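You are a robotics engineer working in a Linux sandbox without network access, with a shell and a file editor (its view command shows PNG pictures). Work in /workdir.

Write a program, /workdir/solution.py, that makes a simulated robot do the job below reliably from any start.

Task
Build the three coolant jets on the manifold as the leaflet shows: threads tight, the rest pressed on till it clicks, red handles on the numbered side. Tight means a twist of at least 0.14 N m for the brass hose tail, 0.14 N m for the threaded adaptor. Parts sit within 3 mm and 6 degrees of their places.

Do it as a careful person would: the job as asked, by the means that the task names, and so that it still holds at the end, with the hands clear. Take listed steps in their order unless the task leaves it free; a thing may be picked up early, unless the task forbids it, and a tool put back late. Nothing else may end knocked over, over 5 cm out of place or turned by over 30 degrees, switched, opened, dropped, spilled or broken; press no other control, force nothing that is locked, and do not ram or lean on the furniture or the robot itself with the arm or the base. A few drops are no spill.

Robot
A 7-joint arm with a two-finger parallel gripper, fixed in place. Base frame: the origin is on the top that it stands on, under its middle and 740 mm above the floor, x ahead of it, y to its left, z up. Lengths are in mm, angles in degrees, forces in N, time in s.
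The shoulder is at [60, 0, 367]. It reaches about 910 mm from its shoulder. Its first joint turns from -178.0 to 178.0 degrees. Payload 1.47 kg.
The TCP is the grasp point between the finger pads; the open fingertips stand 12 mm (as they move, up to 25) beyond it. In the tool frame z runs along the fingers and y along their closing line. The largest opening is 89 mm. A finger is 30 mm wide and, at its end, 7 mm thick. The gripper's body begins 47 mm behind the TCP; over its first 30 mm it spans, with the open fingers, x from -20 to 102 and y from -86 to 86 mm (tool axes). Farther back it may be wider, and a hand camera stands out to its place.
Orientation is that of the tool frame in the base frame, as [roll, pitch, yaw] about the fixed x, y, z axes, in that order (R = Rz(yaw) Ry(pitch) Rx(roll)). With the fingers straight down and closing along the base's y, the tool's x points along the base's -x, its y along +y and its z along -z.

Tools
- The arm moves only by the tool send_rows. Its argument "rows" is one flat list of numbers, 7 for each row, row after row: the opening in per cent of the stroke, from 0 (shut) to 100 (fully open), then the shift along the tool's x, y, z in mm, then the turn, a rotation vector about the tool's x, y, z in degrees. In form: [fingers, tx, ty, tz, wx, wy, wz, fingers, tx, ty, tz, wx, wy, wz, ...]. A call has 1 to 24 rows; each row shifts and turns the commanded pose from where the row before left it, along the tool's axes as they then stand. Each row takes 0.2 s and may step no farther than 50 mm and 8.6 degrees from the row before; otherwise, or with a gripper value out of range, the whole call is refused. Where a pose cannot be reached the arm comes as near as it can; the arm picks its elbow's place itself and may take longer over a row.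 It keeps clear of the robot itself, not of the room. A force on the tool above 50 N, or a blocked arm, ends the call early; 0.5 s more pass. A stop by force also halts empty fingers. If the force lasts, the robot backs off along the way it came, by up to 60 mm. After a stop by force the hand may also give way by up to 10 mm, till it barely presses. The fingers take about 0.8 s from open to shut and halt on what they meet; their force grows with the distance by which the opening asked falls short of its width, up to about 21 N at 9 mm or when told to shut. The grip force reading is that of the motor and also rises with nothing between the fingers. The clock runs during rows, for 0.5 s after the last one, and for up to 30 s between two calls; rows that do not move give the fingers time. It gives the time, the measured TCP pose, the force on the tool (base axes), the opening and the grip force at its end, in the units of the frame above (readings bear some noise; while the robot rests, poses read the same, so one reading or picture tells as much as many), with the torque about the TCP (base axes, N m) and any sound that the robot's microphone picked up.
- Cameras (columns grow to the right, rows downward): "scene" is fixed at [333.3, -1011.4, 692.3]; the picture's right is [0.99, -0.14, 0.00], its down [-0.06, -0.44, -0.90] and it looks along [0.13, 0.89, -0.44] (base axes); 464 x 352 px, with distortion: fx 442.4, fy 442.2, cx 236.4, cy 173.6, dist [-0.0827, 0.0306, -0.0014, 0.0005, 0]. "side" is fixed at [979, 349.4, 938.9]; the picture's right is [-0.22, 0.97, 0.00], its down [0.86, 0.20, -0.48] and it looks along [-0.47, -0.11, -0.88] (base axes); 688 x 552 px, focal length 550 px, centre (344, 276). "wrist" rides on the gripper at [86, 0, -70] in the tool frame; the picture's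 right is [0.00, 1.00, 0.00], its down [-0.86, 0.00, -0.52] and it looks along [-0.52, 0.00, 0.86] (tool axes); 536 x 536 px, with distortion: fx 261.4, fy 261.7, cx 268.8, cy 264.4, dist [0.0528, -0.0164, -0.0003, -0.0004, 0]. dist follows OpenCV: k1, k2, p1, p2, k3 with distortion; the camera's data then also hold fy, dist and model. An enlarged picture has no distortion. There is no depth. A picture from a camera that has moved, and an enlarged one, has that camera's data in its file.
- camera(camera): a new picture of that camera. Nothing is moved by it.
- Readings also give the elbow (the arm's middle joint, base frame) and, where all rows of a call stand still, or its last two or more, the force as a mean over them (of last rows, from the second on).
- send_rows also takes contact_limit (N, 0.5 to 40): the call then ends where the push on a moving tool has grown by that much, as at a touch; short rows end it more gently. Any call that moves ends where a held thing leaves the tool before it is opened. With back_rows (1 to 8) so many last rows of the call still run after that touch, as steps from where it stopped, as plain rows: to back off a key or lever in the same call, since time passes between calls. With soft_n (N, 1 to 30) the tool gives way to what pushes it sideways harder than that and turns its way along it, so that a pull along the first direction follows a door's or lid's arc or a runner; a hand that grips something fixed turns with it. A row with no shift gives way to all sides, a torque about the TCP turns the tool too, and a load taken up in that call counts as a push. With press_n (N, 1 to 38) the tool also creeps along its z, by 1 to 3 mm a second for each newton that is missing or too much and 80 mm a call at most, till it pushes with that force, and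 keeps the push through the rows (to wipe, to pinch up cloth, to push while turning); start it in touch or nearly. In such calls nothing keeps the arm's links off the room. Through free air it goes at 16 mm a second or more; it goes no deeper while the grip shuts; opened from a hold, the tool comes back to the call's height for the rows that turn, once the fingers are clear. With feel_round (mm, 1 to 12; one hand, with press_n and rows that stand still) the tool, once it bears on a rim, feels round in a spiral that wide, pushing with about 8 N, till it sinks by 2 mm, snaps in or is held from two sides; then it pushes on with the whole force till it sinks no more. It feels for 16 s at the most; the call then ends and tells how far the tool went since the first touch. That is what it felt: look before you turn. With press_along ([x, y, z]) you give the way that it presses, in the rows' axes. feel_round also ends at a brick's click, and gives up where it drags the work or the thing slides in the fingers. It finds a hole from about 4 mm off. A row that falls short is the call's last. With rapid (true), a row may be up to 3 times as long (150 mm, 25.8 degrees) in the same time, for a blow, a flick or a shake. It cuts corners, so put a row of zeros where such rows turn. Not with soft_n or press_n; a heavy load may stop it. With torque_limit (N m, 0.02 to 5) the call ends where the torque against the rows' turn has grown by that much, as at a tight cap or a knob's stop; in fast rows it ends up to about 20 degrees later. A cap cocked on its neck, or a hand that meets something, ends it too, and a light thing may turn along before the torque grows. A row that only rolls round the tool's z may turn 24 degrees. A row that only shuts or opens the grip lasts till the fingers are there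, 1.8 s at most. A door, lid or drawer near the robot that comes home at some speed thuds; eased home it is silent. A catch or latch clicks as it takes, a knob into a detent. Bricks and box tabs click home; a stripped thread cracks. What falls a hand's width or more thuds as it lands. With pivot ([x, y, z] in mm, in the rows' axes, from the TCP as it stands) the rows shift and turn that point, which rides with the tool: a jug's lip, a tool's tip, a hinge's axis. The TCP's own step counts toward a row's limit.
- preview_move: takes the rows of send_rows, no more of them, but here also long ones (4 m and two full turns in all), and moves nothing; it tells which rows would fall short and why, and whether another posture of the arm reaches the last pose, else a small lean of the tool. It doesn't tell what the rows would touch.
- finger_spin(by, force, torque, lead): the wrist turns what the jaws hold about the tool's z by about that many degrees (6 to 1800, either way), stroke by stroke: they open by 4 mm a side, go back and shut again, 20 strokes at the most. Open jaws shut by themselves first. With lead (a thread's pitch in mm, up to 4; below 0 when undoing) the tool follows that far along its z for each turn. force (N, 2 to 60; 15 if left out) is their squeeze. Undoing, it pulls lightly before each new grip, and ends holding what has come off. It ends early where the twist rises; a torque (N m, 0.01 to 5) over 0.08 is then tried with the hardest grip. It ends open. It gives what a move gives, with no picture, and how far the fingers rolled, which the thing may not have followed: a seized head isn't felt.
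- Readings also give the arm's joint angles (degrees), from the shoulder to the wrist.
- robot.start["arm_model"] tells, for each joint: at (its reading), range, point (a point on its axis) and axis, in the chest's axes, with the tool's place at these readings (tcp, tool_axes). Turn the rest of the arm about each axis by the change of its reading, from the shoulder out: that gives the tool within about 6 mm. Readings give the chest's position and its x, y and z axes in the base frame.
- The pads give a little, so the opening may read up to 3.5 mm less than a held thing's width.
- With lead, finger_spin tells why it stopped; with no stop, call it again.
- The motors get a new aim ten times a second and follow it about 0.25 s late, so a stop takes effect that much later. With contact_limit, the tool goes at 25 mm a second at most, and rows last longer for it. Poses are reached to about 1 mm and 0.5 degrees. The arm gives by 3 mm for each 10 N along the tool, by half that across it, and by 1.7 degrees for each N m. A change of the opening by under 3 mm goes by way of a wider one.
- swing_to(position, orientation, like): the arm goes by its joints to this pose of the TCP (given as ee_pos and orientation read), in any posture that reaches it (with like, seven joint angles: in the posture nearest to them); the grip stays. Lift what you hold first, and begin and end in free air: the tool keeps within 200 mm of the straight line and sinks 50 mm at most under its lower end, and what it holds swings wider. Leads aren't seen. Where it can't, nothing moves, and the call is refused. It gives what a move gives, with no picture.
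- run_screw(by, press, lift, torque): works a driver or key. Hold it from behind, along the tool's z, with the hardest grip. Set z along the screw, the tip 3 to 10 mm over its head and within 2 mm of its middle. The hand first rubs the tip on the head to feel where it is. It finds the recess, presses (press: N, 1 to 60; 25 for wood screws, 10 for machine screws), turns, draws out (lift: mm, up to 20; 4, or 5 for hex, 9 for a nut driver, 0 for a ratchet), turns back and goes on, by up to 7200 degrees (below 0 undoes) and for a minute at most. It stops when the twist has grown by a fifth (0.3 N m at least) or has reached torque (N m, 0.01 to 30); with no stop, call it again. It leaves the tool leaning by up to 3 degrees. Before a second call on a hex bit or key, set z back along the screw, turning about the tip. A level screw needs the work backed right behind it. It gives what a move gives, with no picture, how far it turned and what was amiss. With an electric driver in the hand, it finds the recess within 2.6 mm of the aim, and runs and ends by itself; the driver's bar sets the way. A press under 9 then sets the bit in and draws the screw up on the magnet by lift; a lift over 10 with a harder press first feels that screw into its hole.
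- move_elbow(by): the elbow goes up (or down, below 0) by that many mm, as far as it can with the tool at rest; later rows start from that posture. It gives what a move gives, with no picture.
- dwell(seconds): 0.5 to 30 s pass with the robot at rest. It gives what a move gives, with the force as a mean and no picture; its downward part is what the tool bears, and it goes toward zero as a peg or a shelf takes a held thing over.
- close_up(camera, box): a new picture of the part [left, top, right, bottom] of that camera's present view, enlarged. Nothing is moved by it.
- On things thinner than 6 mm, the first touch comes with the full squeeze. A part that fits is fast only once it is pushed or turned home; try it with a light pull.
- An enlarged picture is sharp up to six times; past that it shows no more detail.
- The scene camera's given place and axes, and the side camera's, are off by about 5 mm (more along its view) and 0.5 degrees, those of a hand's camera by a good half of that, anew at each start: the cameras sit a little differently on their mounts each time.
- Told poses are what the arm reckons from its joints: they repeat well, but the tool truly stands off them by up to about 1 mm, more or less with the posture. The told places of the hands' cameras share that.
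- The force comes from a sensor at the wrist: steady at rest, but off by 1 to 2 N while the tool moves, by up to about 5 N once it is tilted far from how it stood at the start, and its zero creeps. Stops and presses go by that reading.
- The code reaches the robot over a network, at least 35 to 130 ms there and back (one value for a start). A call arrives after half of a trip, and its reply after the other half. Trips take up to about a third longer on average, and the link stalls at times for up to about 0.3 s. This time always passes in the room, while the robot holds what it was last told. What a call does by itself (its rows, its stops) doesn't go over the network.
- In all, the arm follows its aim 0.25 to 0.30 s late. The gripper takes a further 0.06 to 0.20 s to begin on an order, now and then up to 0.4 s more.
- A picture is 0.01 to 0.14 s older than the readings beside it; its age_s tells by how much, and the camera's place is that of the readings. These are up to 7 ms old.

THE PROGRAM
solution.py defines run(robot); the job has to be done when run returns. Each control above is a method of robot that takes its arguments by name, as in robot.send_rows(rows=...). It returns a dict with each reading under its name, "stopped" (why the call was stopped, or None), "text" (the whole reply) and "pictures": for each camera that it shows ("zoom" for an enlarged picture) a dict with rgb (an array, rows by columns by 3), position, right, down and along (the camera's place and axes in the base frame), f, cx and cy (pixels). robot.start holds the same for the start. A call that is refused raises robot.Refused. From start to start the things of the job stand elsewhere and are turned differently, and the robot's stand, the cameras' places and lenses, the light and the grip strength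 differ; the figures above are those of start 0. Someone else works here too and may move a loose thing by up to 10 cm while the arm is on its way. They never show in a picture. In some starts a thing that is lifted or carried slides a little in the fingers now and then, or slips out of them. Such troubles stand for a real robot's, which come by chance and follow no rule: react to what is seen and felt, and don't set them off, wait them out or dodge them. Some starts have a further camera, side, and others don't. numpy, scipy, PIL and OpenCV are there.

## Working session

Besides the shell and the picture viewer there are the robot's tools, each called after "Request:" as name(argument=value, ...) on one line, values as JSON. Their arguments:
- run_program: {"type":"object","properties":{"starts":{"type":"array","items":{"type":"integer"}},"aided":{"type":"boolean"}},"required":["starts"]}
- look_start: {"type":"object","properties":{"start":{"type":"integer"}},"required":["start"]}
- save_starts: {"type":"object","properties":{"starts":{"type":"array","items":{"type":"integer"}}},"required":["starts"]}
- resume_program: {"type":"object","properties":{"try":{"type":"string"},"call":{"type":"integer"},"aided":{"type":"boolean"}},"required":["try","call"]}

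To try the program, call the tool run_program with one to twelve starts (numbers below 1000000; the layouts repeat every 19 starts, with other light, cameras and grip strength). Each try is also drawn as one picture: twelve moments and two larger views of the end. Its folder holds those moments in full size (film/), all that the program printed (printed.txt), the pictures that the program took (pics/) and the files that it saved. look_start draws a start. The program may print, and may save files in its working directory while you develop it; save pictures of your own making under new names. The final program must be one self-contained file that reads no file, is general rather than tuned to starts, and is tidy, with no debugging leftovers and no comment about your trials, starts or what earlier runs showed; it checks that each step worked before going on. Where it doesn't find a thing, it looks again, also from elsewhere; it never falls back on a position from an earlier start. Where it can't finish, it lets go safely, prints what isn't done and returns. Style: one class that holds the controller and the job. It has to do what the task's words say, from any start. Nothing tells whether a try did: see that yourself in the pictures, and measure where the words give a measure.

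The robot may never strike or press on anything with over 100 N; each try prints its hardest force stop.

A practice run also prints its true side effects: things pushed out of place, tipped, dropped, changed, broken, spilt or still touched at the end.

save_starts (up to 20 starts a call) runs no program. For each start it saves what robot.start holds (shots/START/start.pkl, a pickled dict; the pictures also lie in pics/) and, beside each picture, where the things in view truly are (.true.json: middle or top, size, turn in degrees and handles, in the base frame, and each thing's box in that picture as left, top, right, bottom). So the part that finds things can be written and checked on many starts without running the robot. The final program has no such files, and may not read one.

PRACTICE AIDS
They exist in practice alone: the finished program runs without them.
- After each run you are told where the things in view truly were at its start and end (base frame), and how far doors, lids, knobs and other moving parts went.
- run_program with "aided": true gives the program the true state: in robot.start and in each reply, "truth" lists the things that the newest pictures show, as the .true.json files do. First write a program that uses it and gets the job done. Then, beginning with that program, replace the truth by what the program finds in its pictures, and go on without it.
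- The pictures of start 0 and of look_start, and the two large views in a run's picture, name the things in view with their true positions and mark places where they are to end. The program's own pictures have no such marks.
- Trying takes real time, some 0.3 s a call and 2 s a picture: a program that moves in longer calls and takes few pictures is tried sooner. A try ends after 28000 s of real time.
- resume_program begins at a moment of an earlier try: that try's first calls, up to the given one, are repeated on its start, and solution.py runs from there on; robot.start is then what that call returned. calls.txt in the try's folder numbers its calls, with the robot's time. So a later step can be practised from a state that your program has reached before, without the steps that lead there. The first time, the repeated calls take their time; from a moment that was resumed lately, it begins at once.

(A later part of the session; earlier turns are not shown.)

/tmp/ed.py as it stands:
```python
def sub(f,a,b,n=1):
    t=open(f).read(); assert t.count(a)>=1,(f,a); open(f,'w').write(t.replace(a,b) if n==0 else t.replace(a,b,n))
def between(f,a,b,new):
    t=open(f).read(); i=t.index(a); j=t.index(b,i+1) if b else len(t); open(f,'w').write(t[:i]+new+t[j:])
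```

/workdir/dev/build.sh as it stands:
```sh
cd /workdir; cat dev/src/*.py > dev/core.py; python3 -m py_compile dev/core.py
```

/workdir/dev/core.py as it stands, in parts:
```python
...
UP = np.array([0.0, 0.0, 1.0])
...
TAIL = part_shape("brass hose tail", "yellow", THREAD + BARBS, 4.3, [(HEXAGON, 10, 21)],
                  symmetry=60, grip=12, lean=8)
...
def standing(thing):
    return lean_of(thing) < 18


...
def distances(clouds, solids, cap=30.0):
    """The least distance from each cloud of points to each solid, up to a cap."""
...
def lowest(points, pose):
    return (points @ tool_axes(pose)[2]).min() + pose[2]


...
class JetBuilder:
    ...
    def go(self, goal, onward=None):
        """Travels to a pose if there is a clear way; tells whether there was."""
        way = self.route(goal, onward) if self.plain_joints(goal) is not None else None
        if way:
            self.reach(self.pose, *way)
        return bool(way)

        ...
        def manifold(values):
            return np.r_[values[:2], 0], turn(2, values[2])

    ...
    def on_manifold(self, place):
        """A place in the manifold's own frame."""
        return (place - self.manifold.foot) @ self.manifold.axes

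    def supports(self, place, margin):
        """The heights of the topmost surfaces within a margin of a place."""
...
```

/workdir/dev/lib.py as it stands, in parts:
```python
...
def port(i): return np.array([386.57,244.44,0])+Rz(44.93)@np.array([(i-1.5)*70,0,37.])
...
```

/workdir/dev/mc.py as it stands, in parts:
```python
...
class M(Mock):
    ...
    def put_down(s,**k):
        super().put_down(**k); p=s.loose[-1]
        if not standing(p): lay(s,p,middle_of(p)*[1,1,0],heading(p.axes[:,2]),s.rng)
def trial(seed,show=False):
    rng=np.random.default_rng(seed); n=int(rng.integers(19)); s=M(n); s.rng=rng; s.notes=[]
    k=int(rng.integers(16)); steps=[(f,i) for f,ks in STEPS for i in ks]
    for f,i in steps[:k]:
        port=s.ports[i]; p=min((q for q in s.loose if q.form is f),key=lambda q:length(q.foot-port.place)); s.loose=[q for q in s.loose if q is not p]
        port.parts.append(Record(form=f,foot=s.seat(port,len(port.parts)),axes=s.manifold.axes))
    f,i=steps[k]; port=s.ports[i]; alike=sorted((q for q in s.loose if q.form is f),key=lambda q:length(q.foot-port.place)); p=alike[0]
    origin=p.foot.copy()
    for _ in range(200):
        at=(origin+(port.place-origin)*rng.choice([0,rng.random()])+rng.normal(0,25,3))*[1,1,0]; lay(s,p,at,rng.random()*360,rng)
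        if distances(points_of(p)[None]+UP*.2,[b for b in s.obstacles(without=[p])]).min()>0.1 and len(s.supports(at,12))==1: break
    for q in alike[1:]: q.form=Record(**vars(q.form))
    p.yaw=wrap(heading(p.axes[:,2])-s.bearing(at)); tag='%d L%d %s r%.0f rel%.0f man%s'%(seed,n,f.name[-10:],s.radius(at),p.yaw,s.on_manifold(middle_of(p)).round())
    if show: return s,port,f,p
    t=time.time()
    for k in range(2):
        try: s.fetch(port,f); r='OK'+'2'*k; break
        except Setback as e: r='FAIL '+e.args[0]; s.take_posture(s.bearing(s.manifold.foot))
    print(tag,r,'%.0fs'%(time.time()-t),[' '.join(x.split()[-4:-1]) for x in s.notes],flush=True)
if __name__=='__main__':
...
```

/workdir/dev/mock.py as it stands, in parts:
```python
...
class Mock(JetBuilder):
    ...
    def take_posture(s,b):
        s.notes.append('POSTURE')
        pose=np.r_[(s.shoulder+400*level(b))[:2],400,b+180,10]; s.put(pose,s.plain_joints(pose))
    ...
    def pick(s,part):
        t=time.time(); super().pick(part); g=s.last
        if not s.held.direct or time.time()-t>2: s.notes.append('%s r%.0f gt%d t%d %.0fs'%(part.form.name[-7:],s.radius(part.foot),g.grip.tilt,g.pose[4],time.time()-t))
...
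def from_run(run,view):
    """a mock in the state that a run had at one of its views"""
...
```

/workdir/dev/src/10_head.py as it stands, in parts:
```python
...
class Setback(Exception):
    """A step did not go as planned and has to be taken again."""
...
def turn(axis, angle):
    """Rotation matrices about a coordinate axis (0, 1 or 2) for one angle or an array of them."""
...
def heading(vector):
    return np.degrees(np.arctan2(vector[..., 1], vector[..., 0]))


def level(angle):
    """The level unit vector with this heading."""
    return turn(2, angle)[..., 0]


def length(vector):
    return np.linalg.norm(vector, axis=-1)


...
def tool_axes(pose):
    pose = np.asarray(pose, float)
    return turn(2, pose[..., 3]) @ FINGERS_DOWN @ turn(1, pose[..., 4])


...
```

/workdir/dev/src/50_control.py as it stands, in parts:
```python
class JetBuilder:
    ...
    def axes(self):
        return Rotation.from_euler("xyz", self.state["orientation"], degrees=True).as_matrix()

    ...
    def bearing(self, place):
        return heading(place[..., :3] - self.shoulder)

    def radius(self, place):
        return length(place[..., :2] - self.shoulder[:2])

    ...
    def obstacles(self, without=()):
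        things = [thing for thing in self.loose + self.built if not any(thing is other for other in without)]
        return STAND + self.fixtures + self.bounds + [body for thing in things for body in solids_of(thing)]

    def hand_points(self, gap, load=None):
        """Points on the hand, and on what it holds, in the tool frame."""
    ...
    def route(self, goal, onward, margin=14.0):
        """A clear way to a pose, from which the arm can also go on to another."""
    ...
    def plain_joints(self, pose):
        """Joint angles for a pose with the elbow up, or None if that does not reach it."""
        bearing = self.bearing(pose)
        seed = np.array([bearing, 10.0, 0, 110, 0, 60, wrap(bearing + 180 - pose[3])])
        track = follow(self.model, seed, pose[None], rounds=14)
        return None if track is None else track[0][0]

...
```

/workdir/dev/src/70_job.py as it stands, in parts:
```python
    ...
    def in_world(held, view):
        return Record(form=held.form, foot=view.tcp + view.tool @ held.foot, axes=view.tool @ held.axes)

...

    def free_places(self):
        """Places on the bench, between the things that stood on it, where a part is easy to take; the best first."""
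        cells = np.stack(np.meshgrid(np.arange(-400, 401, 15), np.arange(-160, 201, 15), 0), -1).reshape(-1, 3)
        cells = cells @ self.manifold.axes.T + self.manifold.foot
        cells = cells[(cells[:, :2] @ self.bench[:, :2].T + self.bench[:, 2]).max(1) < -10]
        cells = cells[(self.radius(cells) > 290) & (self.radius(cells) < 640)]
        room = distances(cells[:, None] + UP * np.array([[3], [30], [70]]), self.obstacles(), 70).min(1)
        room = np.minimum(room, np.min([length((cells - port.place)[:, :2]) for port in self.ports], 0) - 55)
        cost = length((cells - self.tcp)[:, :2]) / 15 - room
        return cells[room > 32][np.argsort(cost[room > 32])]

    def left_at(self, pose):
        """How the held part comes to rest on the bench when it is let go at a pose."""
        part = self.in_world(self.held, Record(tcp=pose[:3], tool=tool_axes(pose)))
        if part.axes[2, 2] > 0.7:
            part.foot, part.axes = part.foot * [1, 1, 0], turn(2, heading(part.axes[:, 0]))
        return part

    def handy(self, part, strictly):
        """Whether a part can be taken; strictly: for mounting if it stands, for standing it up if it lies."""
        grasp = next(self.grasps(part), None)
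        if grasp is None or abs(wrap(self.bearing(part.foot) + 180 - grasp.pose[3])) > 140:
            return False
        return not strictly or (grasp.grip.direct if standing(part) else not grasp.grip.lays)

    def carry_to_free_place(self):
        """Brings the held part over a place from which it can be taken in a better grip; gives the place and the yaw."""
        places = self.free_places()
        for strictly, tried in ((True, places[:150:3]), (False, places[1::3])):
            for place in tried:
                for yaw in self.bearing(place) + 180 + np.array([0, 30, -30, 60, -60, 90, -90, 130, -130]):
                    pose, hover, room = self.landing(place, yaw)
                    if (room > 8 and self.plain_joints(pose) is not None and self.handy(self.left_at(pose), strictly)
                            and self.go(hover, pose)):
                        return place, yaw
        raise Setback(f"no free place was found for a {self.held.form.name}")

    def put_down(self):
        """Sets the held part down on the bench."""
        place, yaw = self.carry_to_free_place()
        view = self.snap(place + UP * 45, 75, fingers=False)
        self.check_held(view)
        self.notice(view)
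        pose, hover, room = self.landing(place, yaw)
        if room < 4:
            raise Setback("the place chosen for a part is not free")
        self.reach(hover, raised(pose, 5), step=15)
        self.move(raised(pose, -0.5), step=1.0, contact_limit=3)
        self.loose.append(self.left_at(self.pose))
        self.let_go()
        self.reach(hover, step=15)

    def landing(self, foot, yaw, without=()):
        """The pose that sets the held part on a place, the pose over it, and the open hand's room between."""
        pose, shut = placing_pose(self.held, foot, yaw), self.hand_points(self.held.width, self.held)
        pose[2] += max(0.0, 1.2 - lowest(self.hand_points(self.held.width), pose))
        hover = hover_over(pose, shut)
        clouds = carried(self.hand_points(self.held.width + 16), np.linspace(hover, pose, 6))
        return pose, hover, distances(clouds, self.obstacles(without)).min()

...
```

```bash
cd /workdir/dev; python3 - <<'EOF'
import sys; sys.path.insert(0,'/tmp')
from ed import *
f='mc.py'
sub(f,"    k=int(rng.integers(16));","    k=int(rng.integers(16)); k=0 if seed>=1000 else k; k=int(rng.integers(1,8)) if seed>=2000 else k;")
sub(f,"rng.normal(0,25,3))*[1,1,0];","rng.normal(0,25,3))*[1,1,0]; at=origin*[1,1,0]+level(rng.random()*360)*rng.uniform(40,110) if k==0 else at;")
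sub(f,"    print(tag,r,'%.0fs'%(time.time()-t),[' '.join(x.split()[-4:-1]) for x in s.notes],flush=True)","    print(tag,r,'%.0fs'%(time.time()-t),[' '.join(x.split()[-4:-1]) for x in s.notes],s.spots,flush=True)")
sub(f,"        super().put_down(**k); p=s.loose[-1]\n","        super().put_down(**k); p=s.loose[-1]; s.spots.append(int(round(p.foot[2])) if standing(p) else 'lie')\n")
sub(f,"s.rng=rng; s.notes=[]","s.rng=rng; s.notes=[]; s.spots=[]")
EOF
export OMP_NUM_THREADS=1 OPENBLAS_NUM_THREADS=1; nproc; (timeout 500 python3 mc.py 1000:1030 > /tmp/a.txt 2>&1 &  timeout 500 python3 mc.py 1030:1060 > /tmp/b.txt 2>&1; wait); cat /tmp/a.txt /tmp/b.txt | wc -l;  cat /tmp/a.txt /tmp/b.txt | grep -v " OK " | cut -c1-200
```

```text
1
60
1000 L3  hose tail r687 rel134 man[ 180. -174.   14.] FAIL no free place was found for a brass hose tail 6s ['r703 gt70 t-22', '', ''] []
1011 L5  hose tail r138 rel62 man[-318.   85.   14.] FAIL no way was found to take a brass hose tail 1s ['', ''] []
1019 L6  hose tail r317 rel178 man[-57. 118.  14.] OK2 1s ['r340 gt0 t0', '', 'r320 gt-42 t50', ''] ['lie', 0]
1020 L16  hose tail r335 rel-93 man[-59. 137.  14.] OK2 2s ['r337 gt-42 t50', ''] [0]
```

```bash
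cd /workdir/dev; cat > /tmp/e5.py <<'EOF'
import sys; sys.path.insert(0,'/tmp')
from ed import *
f='/workdir/dev/src/70_job.py'
between(f,'    def free_places(self):','    def handy(self, part, strictly):','''    def free_places(self):
        """Places on the bench, between the things that stood on it, where a part is easy to take; the best first."""
        cells = np.stack(np.meshgrid(np.arange(-400, 401, 15), np.arange(-175, 201, 15), 0), -1).reshape(-1, 3)
        cells = cells @ self.manifold.axes.T + self.manifold.foot
        cells = cells[(cells[:, :2] @ self.bench[:, :2].T + self.bench[:, 2]).max(1) < -5]
        cells = cells[(self.radius(cells) > 270) & (self.radius(cells) < 660)]
        room = distances(cells[:, None] + UP * np.array([[3], [30], [70]]), self.obstacles(), 70).min(1)
        room = np.minimum(room, np.min([length((cells - port.place)[:, :2]) for port in self.ports], 0) - 55)
        cost = length((cells - self.tcp)[:, :2]) / 15 - room
        return cells[room > 28][np.argsort(cost[room > 28])]

    def raised_places(self):
        """Free places between the holes of the strip and the block, where a far tilted hand is above the other parts."""
        places = np.array([thing.foot + thing.axes @ [(first[0] + second[0]) / 2, 0, first[1]]
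                           for thing in filter(None, (self.strip, self.manifold))
                           for first, second in zip(thing.form.rings, thing.form.rings[1:])])
        return places[distances(places[:, None] + UP * np.array([[22], [45]]), self.obstacles()).min(1) > 20]

    def left_at(self, pose):
        """How the held part comes to rest when it is let go at a pose."""
        part = self.in_world(self.held, Record(tcp=pose[:3], tool=tool_axes(pose)))
        if part.axes[2, 2] > 0.7:
            part.foot[2], part.axes = max(self.supports(part.foot, 5)), turn(2, heading(part.axes[:, 0]))
        return part

''')
between(f,'    def carry_to_free_place(self):','    def put_down(self):','''    def carry_to_free_place(self):
        """Brings the held part over a place from which it can be taken in a better grip; gives the place and the yaw."""
        places, turns = self.free_places(), np.array(sorted(range(-165, 166, 15), key=abs))
        for tried, step, least, strictly in ((places[:150:3], 30, 8, True), (self.raised_places(), 15, 6, True),
                                             (places[1::2], 15, 5, False)):
            for place in tried:
                for yaw in self.bearing(place) + 180 + turns[turns % step == 0]:
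                    pose, hover, room = self.landing(place, yaw)
                    if room < least or self.plain_joints(pose) is None:
                        continue
                    left = self.left_at(pose)
                    if (standing(left) or not place[2]) and self.handy(left, strictly) and self.go(hover, pose):
                        return place, yaw
        raise Setback(f"no free place was found for a {self.held.form.name}")

''')
sub(f,"        if room < 4:\n","        if room < 3:\n")
EOF
python3 /tmp/e5.py; sh build.sh; cat > /tmp/t2.py <<'EOF'
import sys; sys.path.insert(0,'/workdir/dev')
from mock import *
s,d=from_run('030_start97',13)
p=[p for p in s.loose if p.form is TAIL][0]
s.pick(p); 
print(len(s.free_places()),[s.on_manifold(q).round().tolist() for q in s.raised_places()])
t=time.time(); place,yaw=s.carry_to_free_place(); print(s.on_manifold(place),s.pose,s.joints,s.landing(place,yaw)[2],time.time()-t)
EOF
python3 /tmp/t2.py; python3 mc.py 1000 1019 1020
```

```text
141 [[-57.0, -99.0, 12.0], [0.0, -99.0, 12.0], [58.0, -99.0, 12.0], [-70.0, 0.0, 36.0], [0.0, 0.0, 36.0], [70.0, -0.0, 36.0]]
[170.  95.   0.] [ 596.7 -101.7   89.4  169.3   60. ] [ 21.6  62.7 -34.1 134.3  -3.2 -69.3  34.3] 6.362192762019289 3.5645601749420166
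1000 L3  hose tail r687 rel134 man[ 180. -174.   14.] OK 2s ['r703 gt70 t-22'] [0]
1019 L6  hose tail r317 rel178 man[-57. 118.  14.] OK2 1s ['r340 gt0 t0', '', 'r320 gt-42 t50', ''] ['lie', 0]
1020 L16  hose tail r335 rel-93 man[-59. 137.  14.] OK 1s ['r337 gt-42 t50', ''] [0]
```

```bash
cd /workdir/dev; cat >> /tmp/t2.py <<'EOF'
s.take_posture(s.bearing(s.manifold.foot))
for place in s.raised_places():
    row=[]
    for by in range(-165,166,15):
        pose,hover,room=s.landing(place,s.bearing(place)+180+by)
        row.append('r%d'%room if room<6 else 'ik' if s.plain_joints(pose) is None else 'handy' if not s.handy(s.left_at(pose),True) else 'ikh' if s.plain_joints(hover) is None else 'route' if not s.route(hover,pose) else 'OK')
    print(s.on_manifold(place).round(),*row)
EOF
python3 /tmp/t2.py
```

```text
141 [[-57.0, -99.0, 12.0], [0.0, -99.0, 12.0], [58.0, -99.0, 12.0], [-70.0, 0.0, 36.0], [0.0, 0.0, 36.0], [70.0, -0.0, 36.0]]
[170.  95.   0.] [ 596.7 -101.7   89.4  169.3   60. ] [ 21.6  62.7 -34.1 134.3  -3.2 -69.3  34.3] 6.362192762019289 3.6017870903015137
[-57. -99.  12.] r2 r0 r0 r0 r0 r0 r0 r0 r0 r0 r0 r0 r0 r2 r2 r0 r0 r0 r0 r0 r0 r0 r0
[  0. -99.  12.] r2 r2 r2 r2 r0 r0 r0 r0 r0 r0 r0 r0 r0 r0 r0 r0 r2 r2 r0 r0 r0 r2 r2
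[ 58. -99.  12.] r2 r2 r2 r2 r2 r0 r0 r0 r0 r0 r0 r0 r0 r0 r0 r0 r0 r0 r2 r2 r2 r2 r1
[-70.   0.  36.] r2 r3 r2 r2 r2 r2 r2 r2 r2 r2 r2 r2 r2 r3 r2 r2 r2 r2 r2 r2 r2 r2 r2
[ 0.  0. 36.] r2 r3 r2 r2 r2 r0 r0 r0 r2 r2 r2 r2 r2 r2 r0 r1 r2 r2 r2 r2 r0 r0 r2
[70. -0. 36.] r2 r2 r2 r2 r0 r0 r0 r0 r2 r2 r2 r2 r2 r2 r2 r2 r2 r2 r2 r2 r2 r2 r2
```

```bash
cd /workdir/dev; python3 - <<'EOF'
import sys; sys.path.insert(0,'/tmp')
from ed import *
f='/workdir/dev/src/70_job.py'
sub(f,'''        return pose, hover, distances(clouds, self.obstacles(without)).min()''','''        clouds[..., 2] = np.maximum(clouds[..., 2], foot[2] + 8.5)
        return pose, hover, distances(clouds, self.obstacles(without)).min()''')
sub(f,'''the pose over it, and the open hand's room between."""''','''the pose over it, and the open hand's room to its sides."""''')
sub(f,"pose[2] += max(0.0, 1.2 - lowest(self.hand_points(self.held.width), pose))","pose[2] += max(0.0, foot[2] + 1.2 - lowest(self.hand_points(self.held.width), pose))")
EOF
sh build.sh; python3 /tmp/t2.py
```

```text
141 [[-57.0, -99.0, 12.0], [0.0, -99.0, 12.0], [58.0, -99.0, 12.0], [-70.0, 0.0, 36.0], [0.0, 0.0, 36.0], [70.0, -0.0, 36.0]]
[ 57.9 -98.7  12. ] [ 517.5 -286.5   89.4   41.    60. ] [  6.   67.1 -29.9  74.2 -20.   80.7 132.9] 7.837822173508904 1.9019551277160645
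[-57. -99.  12.] r3 r0 r0 r0 r0 r0 r0 r0 r0 r0 r0 r0 r0 ik r2 r0 r0 r0 r0 r0 r0 r0 r0
[  0. -99.  12.] ik ik r5 r4 r0 r0 r0 r0 r0 r0 r0 r0 r0 r0 r0 r0 r2 r2 r0 r0 r0 ik ik
[ 58. -99.  12.] r5 ik ik OK OK r0 r0 r0 r0 r0 r0 r0 r0 r0 r0 r0 r0 r0 r3 OK ik r4 r1
[-70.   0.  36.] ik route route route route route route ik ik ik route ik route ik ik ik route route route route route route ik
[ 0.  0. 36.] ik route OK OK OK r0 r0 r0 ik ik route ik route r2 r0 r1 r3 OK OK r3 r0 r0 r3
[70. -0. 36.] ik ik OK OK r0 r0 r0 r0 OK ik route OK route ik OK OK OK OK OK OK OK ik ik
```

```bash
cd /workdir/dev; export OMP_NUM_THREADS=1 OPENBLAS_NUM_THREADS=1; (timeout 550 python3 mock.py > /tmp/a.txt 2>&1 &  timeout 550 python3 mc.py 2000:2080 > /tmp/b.txt 2>&1; wait); cut -c1-170 /tmp/a.txt; wc -l /tmp/b.txt; grep -v " OK " /tmp/b.txt | cut -c1-200; grep -c "\[12\]\|\[36\]" /tmp/b.txt
```

```text
0 OK 10s ['adaptor r165 gt-24 t-24 1s', 'adaptor r786 gt24 t24 0s', 't valve r196 gt-12 t-12 1s', 'POSTURE', 'e piece r223 gt12 t12 1s', 'e piece r147 gt-24 t-24 2s', 'e 
1 OK 6s ['POSTURE', 'adaptor r724 gt12 t12 0s', 't valve r202 gt-12 t-12 1s', 'Trying again, as the hand was stopped: IK.', ' nozzle r731 gt12 t12 0s']
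2 OK 5s ['POSTURE', 'Trying again, as the hand was stopped: IK.']
3 OK 4s ['POSTURE', ' nozzle r730 gt12 t12 0s', ' nozzle r758 gt12 t12 0s']
4 OK 9s ['se tail r217 gt-12 t-12 0s', 'POSTURE', 'adaptor r189 gt-12 t-12 0s', 'adaptor r175 gt-12 t-12 0s', 't valve r195 gt-12 t-12 4s', 'e piece r205 gt-12 t-12 1s']
5 OK 6s ['POSTURE', 't valve r202 gt-12 t-12 0s', 'e piece r733 gt12 t12 0s', 'e piece r815 gt34 t34 1s', ' nozzle r723 gt12 t12 0s']
6 OK 8s ['POSTURE', 'adaptor r211 gt-12 t-12 0s', 't valve r165 gt-12 t-12 1s', 'e piece r213 gt-12 t-12 1s', 'e piece r221 gt12 t12 0s', 'e piece r814 gt34 t34 1s', ' no
7 OK 6s ['se tail r475 gt0 t0 0s', 'POSTURE', 'adaptor r760 gt24 t24 0s', 't valve r194 gt-12 t-12 0s', 'e piece r220 gt12 t12 0s', 'e piece r780 gt24 t24 1s', ' nozzle r
8 OK 8s ['se tail r603 gt90 t-7 0s', 'se tail r629 gt70 t-27 0s', 'POSTURE', 'e piece r752 gt12 t12 1s', ' nozzle r747 gt12 t12 0s', ' nozzle r796 gt24 t24 1s']
9 OK 5s ['POSTURE', 'e piece r153 gt-24 t-24 2s']
10 OK 7s ['POSTURE', 'adaptor r728 gt12 t12 0s', 't valve r217 gt-12 t-12 1s', 'e piece r227 gt12 t12 1s', 'e piece r741 gt12 t12 0s', ' nozzle r787 gt24 t24 1s', ' nozzl
11 OK 11s ['POSTURE', 'adaptor r759 gt12 t12 0s', 't valve r142 gt-24 t-24 3s', 'e piece r186 gt-12 t-12 2s', ' nozzle r818 gt34 t34 1s']
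12 OK 12s ['POSTURE', 'adaptor r189 gt-12 t-12 0s', 't valve r227 gt12 t12 1s', 't valve r149 gt-24 t-24 3s', 'e piece r168 gt-24 t-24 2s', 'Trying again, as the hand was
13 OK 9s ['adaptor r226 gt12 t12 0s', 'POSTURE', 't valve r771 gt24 t24 1s', 'e piece r223 gt12 t12 1s', 'e piece r123 gt-34 t-34 1s', ' nozzle r177 gt-24 t-24 1s', ' noz
14 OK 5s ['POSTURE', 't valve r213 gt-12 t-12 1s', 'e piece r735 gt12 t12 0s', ' nozzle r722 gt12 t12 0s']
15 OK 8s ['POSTURE', 'adaptor r484 gt24 t24 0s', 'Trying again, as the hand was stopped: IK.', 'e piece r167 gt-24 t-24 2s', ' nozzle r761 gt24 t24 1s', ' nozzle r813 gt3
16 OK 7s ['POSTURE', 't valve r222 gt12 t12 0s', 'e piece r218 gt-12 t-12 1s', 'e piece r737 gt12 t12 0s', ' nozzle r779 gt24 t24 1s', ' nozzle r759 gt12 t12 1s']
17 OK 13s ['POSTURE', 't valve r174 gt-24 t-24 2s', 't valve r179 gt-12 t-12 3s', 'e piece r212 gt-12 t-12 1s', 'e piece r156 gt-24 t-24 1s', 'e piece r187 gt-12 t-12 0s'
18 OK 10s ['adaptor r830 gt34 t34 0s', 't valve r182 gt-24 t-24 2s', 'POSTURE', 't valve r206 gt-12 t-12 1s', 'e piece r141 gt-24 t-24 2s', 'e piece r812 gt34 t34 1s']
80 /tmp/b.txt
2022 L13 lant valve r748 rel110 man[-346. -120.   12.] OK2 131s ['r757 gt54 t-39', ''] [0]
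2030 L1 ed adaptor r440 rel70 man[-15. -52.  14.] FAIL no way was found to take a threaded adaptor 1s ['', ''] []
2057 L12 lant valve r137 rel3 man[-220.   93.   12.] FAIL no way was found to take a coolant valve 1s ['', ''] []
2061 L4 lant valve r358 rel34 man[ 8. 50. 12.] FAIL no way was found to take a coolant valve 1s ['', ''] []
2062 L17 lant valve r128 rel-178 man[-261.  -33.   12.] FAIL no way was found to take a coolant valve 1s ['', ''] []
2077 L17 lant valve r172 rel-150 man[-221.  -51.   12.] FAIL no way was found to take a coolant valve 1s ['', ''] []
0
```

Request:
run_program(starts=[97,99,98,103,105,106,107,108], aided=true)

```text
start 97: the program ran to its end; ended at 1065 s after 599 calls; force stops 0; side effects: none; picture: runs/031_start97/film.png
truly, at the start (base frame, mm): brass hose tail middle [193.0, -214.0, 23.0], turned 1.0 degrees; threaded adaptor middle [509.0, -119.0, 18.0], turned 103.0 degrees; threaded adaptor middle [508.0, -366.0, 18.0], turned -146.0 degrees; threaded adaptor middle [719.0, -147.0, 18.0], turned -22.0 degrees; coolant valve middle [174.0, -155.0, 25.0], turned 124.0 degrees; coolant valve middle [182.0, -312.0, 25.0], turned -164.0 degrees; coolant valve middle [277.0, -359.0, 25.0], turned 21.0 degrees; long grey hose piece middle [423.0, -249.0, 26.0], turned 138.0 degrees; long grey hose piece middle [372.0, -365.0, 26.0], turned 126.0 degrees; long grey hose piece middle [271.0, -213.0, 26.0], turned -4.0 degrees; short green hose piece middle [365.0, -114.0, 16.0], turned -37.0 degrees; short green hose piece middle [663.0, -162.0, 16.0], turned -24.0 degrees; short green hose piece middle [775.0, -55.0, 16.0], turned 65.0 degrees; yellow nozzle middle [686.0, -245.0, 19.0], turned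 165.0 degrees; yellow nozzle middle [457.0, -113.0, 19.0], turned -60.0 degrees; yellow nozzle middle [596.0, -264.0, 19.0], turned 127.0 degrees
truly, at the end (base frame, mm): brass hose tail middle [340.0, -200.0, 49.0], turned 66.0 degrees; threaded adaptor middle [410.0, -200.0, 44.0], turned -169.0 degrees; threaded adaptor middle [480.0, -200.0, 44.0], turned -52.0 degrees; threaded adaptor middle [550.0, -200.0, 44.0], turned 11.0 degrees; coolant valve middle [480.0, -205.0, 76.0], turned 1.0 degrees; coolant valve middle [550.0, -205.0, 76.0], turned 1.0 degrees; coolant valve middle [410.0, -204.0, 76.0], turned 0.0 degrees; long grey hose piece middle [550.0, -200.0, 116.0], turned 142.0 degrees; long grey hose piece middle [480.0, -200.0, 116.0], turned 96.0 degrees; long grey hose piece middle [410.0, -200.0, 116.0], turned -51.0 degrees; short green hose piece middle [410.0, -200.0, 147.0], turned -97.0 degrees; short green hose piece middle [480.0, -200.0, 147.0], turned -82.0 degrees; short green hose piece middle [550.0, -200.0, 147.0], turned -18.0 degrees; yellow nozzle middle [550.0, -200.0, 171.0], turned 105.0 degrees; yellow nozzle middle [410.0, -200.0, 172.0], turned -135.0 degrees; yellow nozzle middle [480.0, -200.0, 172.0], turned 97.0 degrees
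The three jets are built.

start 99: the program ran to its end; ended at 1454 s after 723 calls; force stops 0; side effects: none; picture: runs/031_start99/film.png
truly, at the start (base frame, mm): brass hose tail middle [176.0, -183.0, 23.0], turned 167.0 degrees; threaded adaptor middle [231.0, -80.0, 18.0], turned 158.0 degrees; threaded adaptor middle [124.0, -163.0, 18.0], turned -4.0 degrees; threaded adaptor middle [433.0, -11.0, 18.0], turned -142.0 degrees; coolant valve middle [366.0, -33.0, 25.0], turned -111.0 degrees; coolant valve middle [-6.0, -182.0, 25.0], turned 90.0 degrees; coolant valve middle [185.0, -300.0, 25.0], turned 161.0 degrees; long grey hose piece middle [393.0, -344.0, 26.0], turned 179.0 degrees; long grey hose piece middle [246.0, -238.0, 26.0], turned -53.0 degrees; long grey hose piece middle [265.0, -7.0, 26.0], turned -4.0 degrees; short green hose piece middle [676.0, -7.0, 16.0], turned 118.0 degrees; short green hose piece middle [605.0, -175.0, 16.0], turned -32.0 degrees; short green hose piece middle [697.0, -189.0, 16.0], turned 24.0 degrees; yellow nozzle middle [431.0, -61.0, 19.0], turned 74.0 degrees; yellow nozzle middle [658.0, -65.0, 19.0], turned -175.0 degrees; yellow nozzle middle [561.0, -53.0, 19.0], turned 25.0 degrees
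truly, at the end (base frame, mm): brass hose tail middle [290.0, -150.0, 49.0], turned -125.0 degrees; threaded adaptor middle [430.0, -150.0, 44.0], turned -107.0 degrees; threaded adaptor middle [500.0, -150.0, 44.0], turned 72.0 degrees; threaded adaptor middle [360.0, -150.0, 44.0], turned -48.0 degrees; coolant valve middle [360.0, -154.0, 76.0], turned 0.0 degrees; coolant valve middle [500.0, -155.0, 76.0], turned -1.0 degrees; coolant valve middle [430.0, -154.0, 76.0], turned 1.0 degrees; long grey hose piece middle [430.0, -150.0, 116.0], turned 135.0 degrees; long grey hose piece middle [360.0, -150.0, 116.0], turned -98.0 degrees; long grey hose piece middle [500.0, -150.0, 116.0], turned -52.0 degrees; short green hose piece middle [500.0, -150.0, 147.0], turned 88.0 degrees; short green hose piece middle [360.0, -150.0, 147.0], turned -89.0 degrees; short green hose piece middle [430.0, -150.0, 147.0], turned -96.0 degrees; yellow nozzle middle [360.0, -150.0, 171.0], turned 17.0 degrees; yellow nozzle middle [500.0, -150.0, 171.0], turned 111.0 degrees; yellow nozzle middle [430.0, -150.0, 171.0], turned -50.0 degrees
The three jets are built.

start 98: the program ran to its end; ended at 1027 s after 557 calls; force stops 0; side effects: none; picture: runs/031_start98/film.png
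truly, at the start (base frame, mm): brass hose tail middle [550.0, -365.0, 23.0], turned 64.0 degrees; threaded adaptor middle [465.0, -363.0, 18.0], turned 18.0 degrees; threaded adaptor middle [188.0, -284.0, 18.0], turned 69.0 degrees; threaded adaptor middle [394.0, -92.0, 18.0], turned -1.0 degrees; coolant valve middle [166.0, -222.0, 25.0], turned 1.0 degrees; coolant valve middle [402.0, -389.0, 25.0], turned -14.0 degrees; coolant valve middle [311.0, -115.0, 25.0], turned 76.0 degrees; long grey hose piece middle [313.0, -363.0, 26.0], turned 76.0 degrees; long grey hose piece middle [248.0, -378.0, 26.0], turned 145.0 degrees; long grey hose piece middle [90.0, -373.0, 26.0], turned 102.0 degrees; short green hose piece middle [507.0, -98.0, 16.0], turned 163.0 degrees; short green hose piece middle [726.0, -164.0, 16.0], turned -167.0 degrees; short green hose piece middle [643.0, -132.0, 16.0], turned -12.0 degrees; yellow nozzle middle [710.0, -332.0, 19.0], turned 17.0 degrees; yellow nozzle middle [811.0, -103.0, 19.0], turned 177.0 degrees; yellow nozzle middle [605.0, -346.0, 19.0], turned 176.0 degrees
truly, at the end (base frame, mm): brass hose tail middle [340.0, -200.0, 49.0], turned 130.0 degrees; threaded adaptor middle [480.0, -200.0, 44.0], turned 129.0 degrees; threaded adaptor middle [550.0, -200.0, 44.0], turned 130.0 degrees; threaded adaptor middle [410.0, -200.0, 44.0], turned 73.0 degrees; coolant valve middle [550.0, -205.0, 76.0], turned 0.0 degrees; coolant valve middle [480.0, -205.0, 76.0], turned 1.0 degrees; coolant valve middle [410.0, -204.0, 76.0], turned 0.0 degrees; long grey hose piece middle [410.0, -200.0, 116.0], turned 46.0 degrees; long grey hose piece middle [480.0, -200.0, 116.0], turned 130.0 degrees; long grey hose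 piece middle [550.0, -200.0, 116.0], turned 102.0 degrees; short green hose piece middle [410.0, -200.0, 147.0], turned 88.0 degrees; short green hose piece middle [550.0, -200.0, 147.0], turned 118.0 degrees; short green hose piece middle [480.0, -200.0, 147.0], turned -87.0 degrees; yellow nozzle middle [480.0, -200.0, 171.0], turned -41.0 degrees; yellow nozzle middle [550.0, -200.0, 170.0], turned 108.0 degrees; yellow nozzle middle [410.0, -200.0, 170.0], turned 116.0 degrees
The three jets are built.

start 103: the program ran to its end; ended at 1583 s after 697 calls; force stops 0; side effects: none; picture: runs/031_start103/film.png
truly, at the start (base frame, mm): brass hose tail middle [605.0, 307.0, 12.0], turned 133.0 degrees; threaded adaptor middle [692.0, 223.0, 18.0], turned 27.0 degrees; threaded adaptor middle [645.0, 335.0, 18.0], turned -32.0 degrees; threaded adaptor middle [621.0, 217.0, 18.0], turned 165.0 degrees; coolant valve middle [583.0, 54.0, 25.0], turned 37.0 degrees; coolant valve middle [518.0, 7.0, 25.0], turned -106.0 degrees; coolant valve middle [280.0, 85.0, 25.0], turned 42.0 degrees; long grey hose piece middle [373.0, -70.0, 26.0], turned -136.0 degrees; long grey hose piece middle [381.0, -128.0, 26.0], turned -138.0 degrees; long grey hose piece middle [373.0, 3.0, 26.0], turned -66.0 degrees; short green hose piece middle [386.0, 184.0, 16.0], turned -128.0 degrees; short green hose piece middle [696.0, 401.0, 16.0], turned 69.0 degrees; short green hose piece middle [422.0, 308.0, 16.0], turned -76.0 degrees; yellow nozzle middle [484.0, 375.0, 19.0], turned -92.0 degrees; yellow nozzle middle [744.0, 299.0, 19.0], turned -138.0 degrees; yellow nozzle middle [806.0, 278.0, 19.0], turned 147.0 degrees
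truly, at the end (base frame, mm): brass hose tail middle [382.0, 99.0, 49.0], turned -57.0 degrees; threaded adaptor middle [481.0, 198.0, 44.0], turned 121.0 degrees; threaded adaptor middle [530.0, 248.0, 44.0], turned 61.0 degrees; threaded adaptor middle [431.0, 149.0, 44.0], turned -180.0 degrees; coolant valve middle [484.0, 195.0, 76.0], turned 44.0 degrees; coolant valve middle [533.0, 245.0, 76.0], turned 44.0 degrees; coolant valve middle [434.0, 145.0, 76.0], turned 44.0 degrees; long grey hose piece middle [481.0, 198.0, 116.0], turned -151.0 degrees; long grey hose piece middle [530.0, 248.0, 116.0], turned -153.0 degrees; long grey hose piece middle [431.0, 149.0, 116.0], turned -111.0 degrees; short green hose piece middle [431.0, 149.0, 147.0], turned 105.0 degrees; short green hose piece middle [530.0, 248.0, 147.0], turned -3.0 degrees; short green hose piece middle [481.0, 198.0, 147.0], turned -152.0 degrees; yellow nozzle middle [431.0, 149.0, 171.0], turned -167.0 degrees; yellow nozzle middle [481.0, 198.0, 171.0], turned 170.0 degrees; yellow nozzle middle [530.0, 248.0, 171.0], turned 95.0 degrees
The three jets are built.

start 105: the program ran to its end; ended at 1329 s after 655 calls; force stops 0; side effects: none; picture: runs/031_start105/film.png
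truly, at the start (base frame, mm): brass hose tail middle [563.0, -361.0, 23.0], turned 134.0 degrees; threaded adaptor middle [746.0, -243.0, 18.0], turned 155.0 degrees; threaded adaptor middle [266.0, -163.0, 18.0], turned -93.0 degrees; threaded adaptor middle [611.0, -101.0, 18.0], turned 90.0 degrees; coolant valve middle [284.0, -361.0, 25.0], turned -163.0 degrees; coolant valve middle [184.0, -174.0, 25.0], turned -133.0 degrees; coolant valve middle [224.0, -296.0, 25.0], turned 100.0 degrees; long grey hose piece middle [481.0, -369.0, 26.0], turned 126.0 degrees; long grey hose piece middle [286.0, -262.0, 26.0], turned -13.0 degrees; long grey hose piece middle [62.0, -227.0, 26.0], turned -9.0 degrees; short green hose piece middle [474.0, -80.0, 16.0], turned -160.0 degrees; short green hose piece middle [724.0, -329.0, 16.0], turned 135.0 degrees; short green hose piece middle [527.0, -105.0, 16.0], turned 79.0 degrees; yellow nozzle middle [400.0, -124.0, 19.0], turned 125.0 degrees; yellow nozzle middle [776.0, -327.0, 19.0], turned 35.0 degrees; yellow nozzle middle [797.0, -263.0, 19.0], turned -156.0 degrees
truly, at the end (base frame, mm): brass hose tail middle [340.0, -200.0, 49.0], turned -168.0 degrees; threaded adaptor middle [550.0, -200.0, 44.0], turned -172.0 degrees; threaded adaptor middle [410.0, -200.0, 44.0], turned 11.0 degrees; threaded adaptor middle [480.0, -200.0, 44.0], turned 131.0 degrees; coolant valve middle [410.0, -204.0, 76.0], turned 1.0 degrees; coolant valve middle [550.0, -205.0, 76.0], turned 0.0 degrees; coolant valve middle [480.0, -205.0, 76.0], turned -1.0 degrees; long grey hose piece middle [480.0, -200.0, 116.0], turned 82.0 degrees; long grey hose piece middle [410.0, -200.0, 116.0], turned -43.0 degrees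; long grey hose piece middle [550.0, -200.0, 116.0], turned -102.0 degrees; short green hose piece middle [410.0, -200.0, 147.0], turned 125.0 degrees; short green hose piece middle [550.0, -200.0, 147.0], turned 61.0 degrees; short green hose piece middle [480.0, -200.0, 147.0], turned 4.0 degrees; yellow nozzle middle [410.0, -200.0, 170.0], turned 159.0 degrees; yellow nozzle middle [480.0, -200.0, 171.0], turned -21.0 degrees; yellow nozzle middle [550.0, -200.0, 170.0], turned 108.0 degrees
The three jets are built.

start 106: the program ran to its end; ended at 1168 s after 636 calls; force stops 0; side effects: none; picture: runs/031_start106/film.png
truly, at the start (base frame, mm): brass hose tail middle [213.0, -190.0, 23.0], turned 122.0 degrees; threaded adaptor middle [687.0, -225.0, 18.0], turned -22.0 degrees; threaded adaptor middle [806.0, -138.0, 18.0], turned -110.0 degrees; threaded adaptor middle [645.0, -165.0, 18.0], turned -94.0 degrees; coolant valve middle [418.0, -280.0, 25.0], turned -42.0 degrees; coolant valve middle [60.0, -142.0, 25.0], turned 94.0 degrees; coolant valve middle [257.0, -253.0, 25.0], turned -7.0 degrees; long grey hose piece middle [237.0, -57.0, 26.0], turned 95.0 degrees; long grey hose piece middle [520.0, -44.0, 26.0], turned -119.0 degrees; long grey hose piece middle [349.0, 9.0, 26.0], turned 80.0 degrees; short green hose piece middle [493.0, 16.0, 16.0], turned -33.0 degrees; short green hose piece middle [636.0, -68.0, 16.0], turned -150.0 degrees; short green hose piece middle [713.0, -132.0, 16.0], turned 147.0 degrees; yellow nozzle middle [575.0, -2.0, 19.0], turned -92.0 degrees; yellow nozzle middle [722.0, -13.0, 19.0], turned -59.0 degrees; yellow nozzle middle [843.0, -238.0, 19.0], turned 44.0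 degrees
truly, at the end (base frame, mm): brass hose tail middle [340.0, -100.0, 49.0], turned 141.0 degrees; threaded adaptor middle [480.0, -100.0, 44.0], turned 83.0 degrees; threaded adaptor middle [550.0, -100.0, 44.0], turned -36.0 degrees; threaded adaptor middle [410.0, -100.0, 44.0], turned -37.0 degrees; coolant valve middle [410.0, -104.0, 76.0], turned 1.0 degrees; coolant valve middle [550.0, -105.0, 76.0], turned 0.0 degrees; coolant valve middle [480.0, -105.0, 76.0], turned 1.0 degrees; long grey hose piece middle [550.0, -100.0, 116.0], turned 25.0 degrees; long grey hose piece middle [410.0, -100.0, 116.0], turned -120.0 degrees; long grey hose piece middle [480.0, -100.0, 116.0], turned -10.0 degrees; short green hose piece middle [410.0, -100.0, 147.0], turned -123.0 degrees; short green hose piece middle [480.0, -100.0, 147.0], turned 135.0 degrees; short green hose piece middle [550.0, -100.0, 147.0], turned 72.0 degrees; yellow nozzle middle [410.0, -100.0, 172.0], turned 178.0 degrees; yellow nozzle middle [480.0, -100.0, 171.0], turned -149.0 degrees; yellow nozzle middle [550.0, -100.0, 171.0], turned -61.0 degrees
The three jets are built.

start 107: the program ran to its end; ended at 1275 s after 655 calls; force stops 0; side effects: none; picture: runs/031_start107/film.png
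truly, at the start (base frame, mm): brass hose tail middle [518.0, 160.0, 23.0], turned 59.0 degrees; threaded adaptor middle [598.0, 241.0, 18.0], turned -107.0 degrees; threaded adaptor middle [470.0, 284.0, 24.0], turned -133.0 degrees; threaded adaptor middle [246.0, 35.0, 18.0], turned -176.0 degrees; coolant valve middle [157.0, 108.0, 25.0], turned -33.0 degrees; coolant valve middle [303.0, -45.0, 25.0], turned 125.0 degrees; coolant valve middle [201.0, 182.0, 25.0], turned 111.0 degrees; long grey hose piece middle [150.0, -140.0, 26.0], turned -17.0 degrees; long grey hose piece middle [216.0, -63.0, 26.0], turned 31.0 degrees; long grey hose piece middle [341.0, -7.0, 26.0], turned -71.0 degrees; short green hose piece middle [534.0, 258.0, 16.0], turned -46.0 degrees; short green hose piece middle [420.0, 523.0, 16.0], turned 20.0 degrees; short green hose piece middle [717.0, 390.0, 16.0], turned -12.0 degrees; yellow nozzle middle [619.0, 331.0, 19.0], turned -71.0 degrees; yellow nozzle middle [445.0, 46.0, 19.0], turned 65.0 degrees; yellow nozzle middle [529.0, 348.0, 19.0], turned -145.0 degrees
truly, at the end (base frame, mm): brass hose tail middle [276.0, 134.0, 49.0], turned -167.0 degrees; threaded adaptor middle [424.0, 283.0, 44.0], turned -45.0 degrees; threaded adaptor middle [375.0, 233.0, 44.0], turned -48.0 degrees; threaded adaptor middle [325.0, 184.0, 44.0], turned -106.0 degrees; coolant valve middle [378.0, 230.0, 76.0], turned 45.0 degrees; coolant valve middle [328.0, 181.0, 76.0], turned 44.0 degrees; coolant valve middle [427.0, 280.0, 76.0], turned 44.0 degrees; long grey hose piece middle [424.0, 283.0, 116.0], turned 7.0 degrees; long grey hose piece middle [375.0, 233.0, 116.0], turned 11.0 degrees; long grey hose piece middle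 [325.0, 184.0, 116.0], turned -116.0 degrees; short green hose piece middle [325.0, 184.0, 147.0], turned -121.0 degrees; short green hose piece middle [375.0, 233.0, 147.0], turned -71.0 degrees; short green hose piece middle [424.0, 283.0, 147.0], turned -90.0 degrees; yellow nozzle middle [424.0, 283.0, 171.0], turned -147.0 degrees; yellow nozzle middle [325.0, 184.0, 171.0], turned 20.0 degrees; yellow nozzle middle [375.0, 233.0, 171.0], turned 139.0 degrees
The three jets are built.

start 108: the program ran to its end; ended at 1253 s after 655 calls; force stops 0; side effects: none; picture: runs/031_start108/film.png
truly, at the start (base frame, mm): brass hose tail middle [75.0, -287.0, 23.0], turned 81.0 degrees; threaded adaptor middle [123.0, -358.0, 18.0], turned 61.0 degrees; threaded adaptor middle [96.0, -427.0, 18.0], turned 42.0 degrees; threaded adaptor middle [113.0, -219.0, 18.0], turned -2.0 degrees; coolant valve middle [355.0, -709.0, 25.0], turned 174.0 degrees; coolant valve middle [236.0, -567.0, 25.0], turned 134.0 degrees; coolant valve middle [192.0, -674.0, 25.0], turned -138.0 degrees; long grey hose piece middle [306.0, -212.0, 26.0], turned 11.0 degrees; long grey hose piece middle [164.0, -590.0, 26.0], turned 86.0 degrees; long grey hose piece middle [373.0, -526.0, 26.0], turned 37.0 degrees; short green hose piece middle [169.0, -56.0, 16.0], turned -28.0 degrees; short green hose piece middle [263.0, -93.0, 16.0], turned 22.0 degrees; short green hose piece middle [389.0, -131.0, 16.0], turned -97.0 degrees; yellow nozzle middle [153.0, 45.0, 19.0], turned -142.0 degrees; yellow nozzle middle [334.0, -89.0, 19.0], turned -79.0 degrees; yellow nozzle middle [236.0, -21.0, 19.0], turned 34.0 degrees
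truly, at the end (base frame, mm): brass hose tail middle [200.0, -460.0, 49.0], turned 149.0 degrees; threaded adaptor middle [200.0, -390.0, 44.0], turned 150.0 degrees; threaded adaptor middle [200.0, -250.0, 44.0], turned 145.0 degrees; threaded adaptor middle [200.0, -320.0, 44.0], turned 149.0 degrees; coolant valve middle [204.0, -250.0, 76.0], turned 91.0 degrees; coolant valve middle [204.0, -390.0, 76.0], turned 90.0 degrees; coolant valve middle [204.0, -320.0, 76.0], turned 90.0 degrees; long grey hose piece middle [200.0, -320.0, 116.0], turned 11.0 degrees; long grey hose piece middle [200.0, -390.0, 116.0], turned 161.0 degrees; long grey hose piece middle [200.0, -250.0, 116.0], turned 97.0 degrees; short green hose piece middle [200.0, -320.0, 147.0], turned -3.0 degrees; short green hose piece middle [200.0, -390.0, 147.0], turned 32.0 degrees; short green hose piece middle [200.0, -250.0, 147.0], turned -82.0 degrees; yellow nozzle middle [200.0, -250.0, 170.0], turned -133.0 degrees; yellow nozzle middle [200.0, -390.0, 172.0], turned -64.0 degrees; yellow nozzle middle [200.0, -320.0, 171.0], turned 30.0 degrees
The three jets are built.
```

```bash
cd /workdir; for r in 97 99 98 103 105 106 107 108; do echo "--- $r $(tail -1 runs/031_start$r/log.txt)"; grep -E "^>>>|pop|push False|crack|thud|preview" runs/031_start$r/log.txt | cut -c1-150 | grep -v "jets are built"; grep "push True" runs/031_start$r/log.txt | sed 's/.*peak \[ *//' | awk '{if($1>m)m=$1} END{print "max lateral",m, NR}'; grep -h "hardest" runs/031_start$r/printed.txt; done
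```

```text
--- 97 real 1322.12211227417 sim 1065.3
>>> Trying again, as a short green hose piece is no longer where it was.
max lateral 2.7 12
--- 99 real 1902.3567142486572 sim 1454.1
>>> Trying again, as the coolant valve slipped out of the fingers.
   #483 send_r [498.0, -147.3, 170.8] [0.4, 0.3, 0.2] 0.0 ['heard: thud', 'stopped in row 20: the held thing left the tool']
>>> Trying again, as the long grey hose piece slipped out of the fingers.
>>> Trying again, as the long grey hose piece did not stay in its place.
   #577 send_r [514.0, -164.5, 195.2] [0.5, 0.5, 0.0] 0.0 ['heard: thud', 'stopped in row 14: the held thing left the tool']
>>> Trying again, as the short green hose piece slipped out of the fingers.
max lateral 2. 12
--- 98 real 1438.927962064743 sim 1027.1
max lateral 2.3 12
--- 103 real 2110.8648841381073 sim 1583.2
>>> Trying again, as a brass hose tail is no longer where it was.
>>> Trying again, as the brass hose tail slipped out of the fingers.
>>> Trying again, as the brass hose tail slipped out of the fingers.
>>> Trying again, as the brass hose tail slipped out of the fingers.
>>> Trying again, as swing_to was refused: it found no way there; nothing moved.
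>>> Trying again, as swing_to was refused: it found no way there; nothing moved.
>>> Trying again, as a short green hose piece is no longer where it was.
max lateral 1.9 12
--- 105 real 1759.0777986049652 sim 1328.6
>>> Trying again, as a brass hose tail is no longer where it was.
max lateral 2.5 12
--- 106 real 1521.405207157135 sim 1168.0
>>> Trying again, as the brass hose tail slipped out of the fingers.
max lateral 2.7 12
--- 107 real 1697.3806500434875 sim 1275.3
>>> Trying again, as a brass hose tail is no longer where it was.
max lateral 2.2 12
--- 108 real 1604.2091376781464 sim 1252.6
>>> Trying again, as a threaded adaptor is no longer where it was.
>>> Trying again, as the hand was stopped: stopped in row 2: the arm was blocked (arm near the robot's body); the commanded pose is now the measured o
max lateral 2.1 12
```

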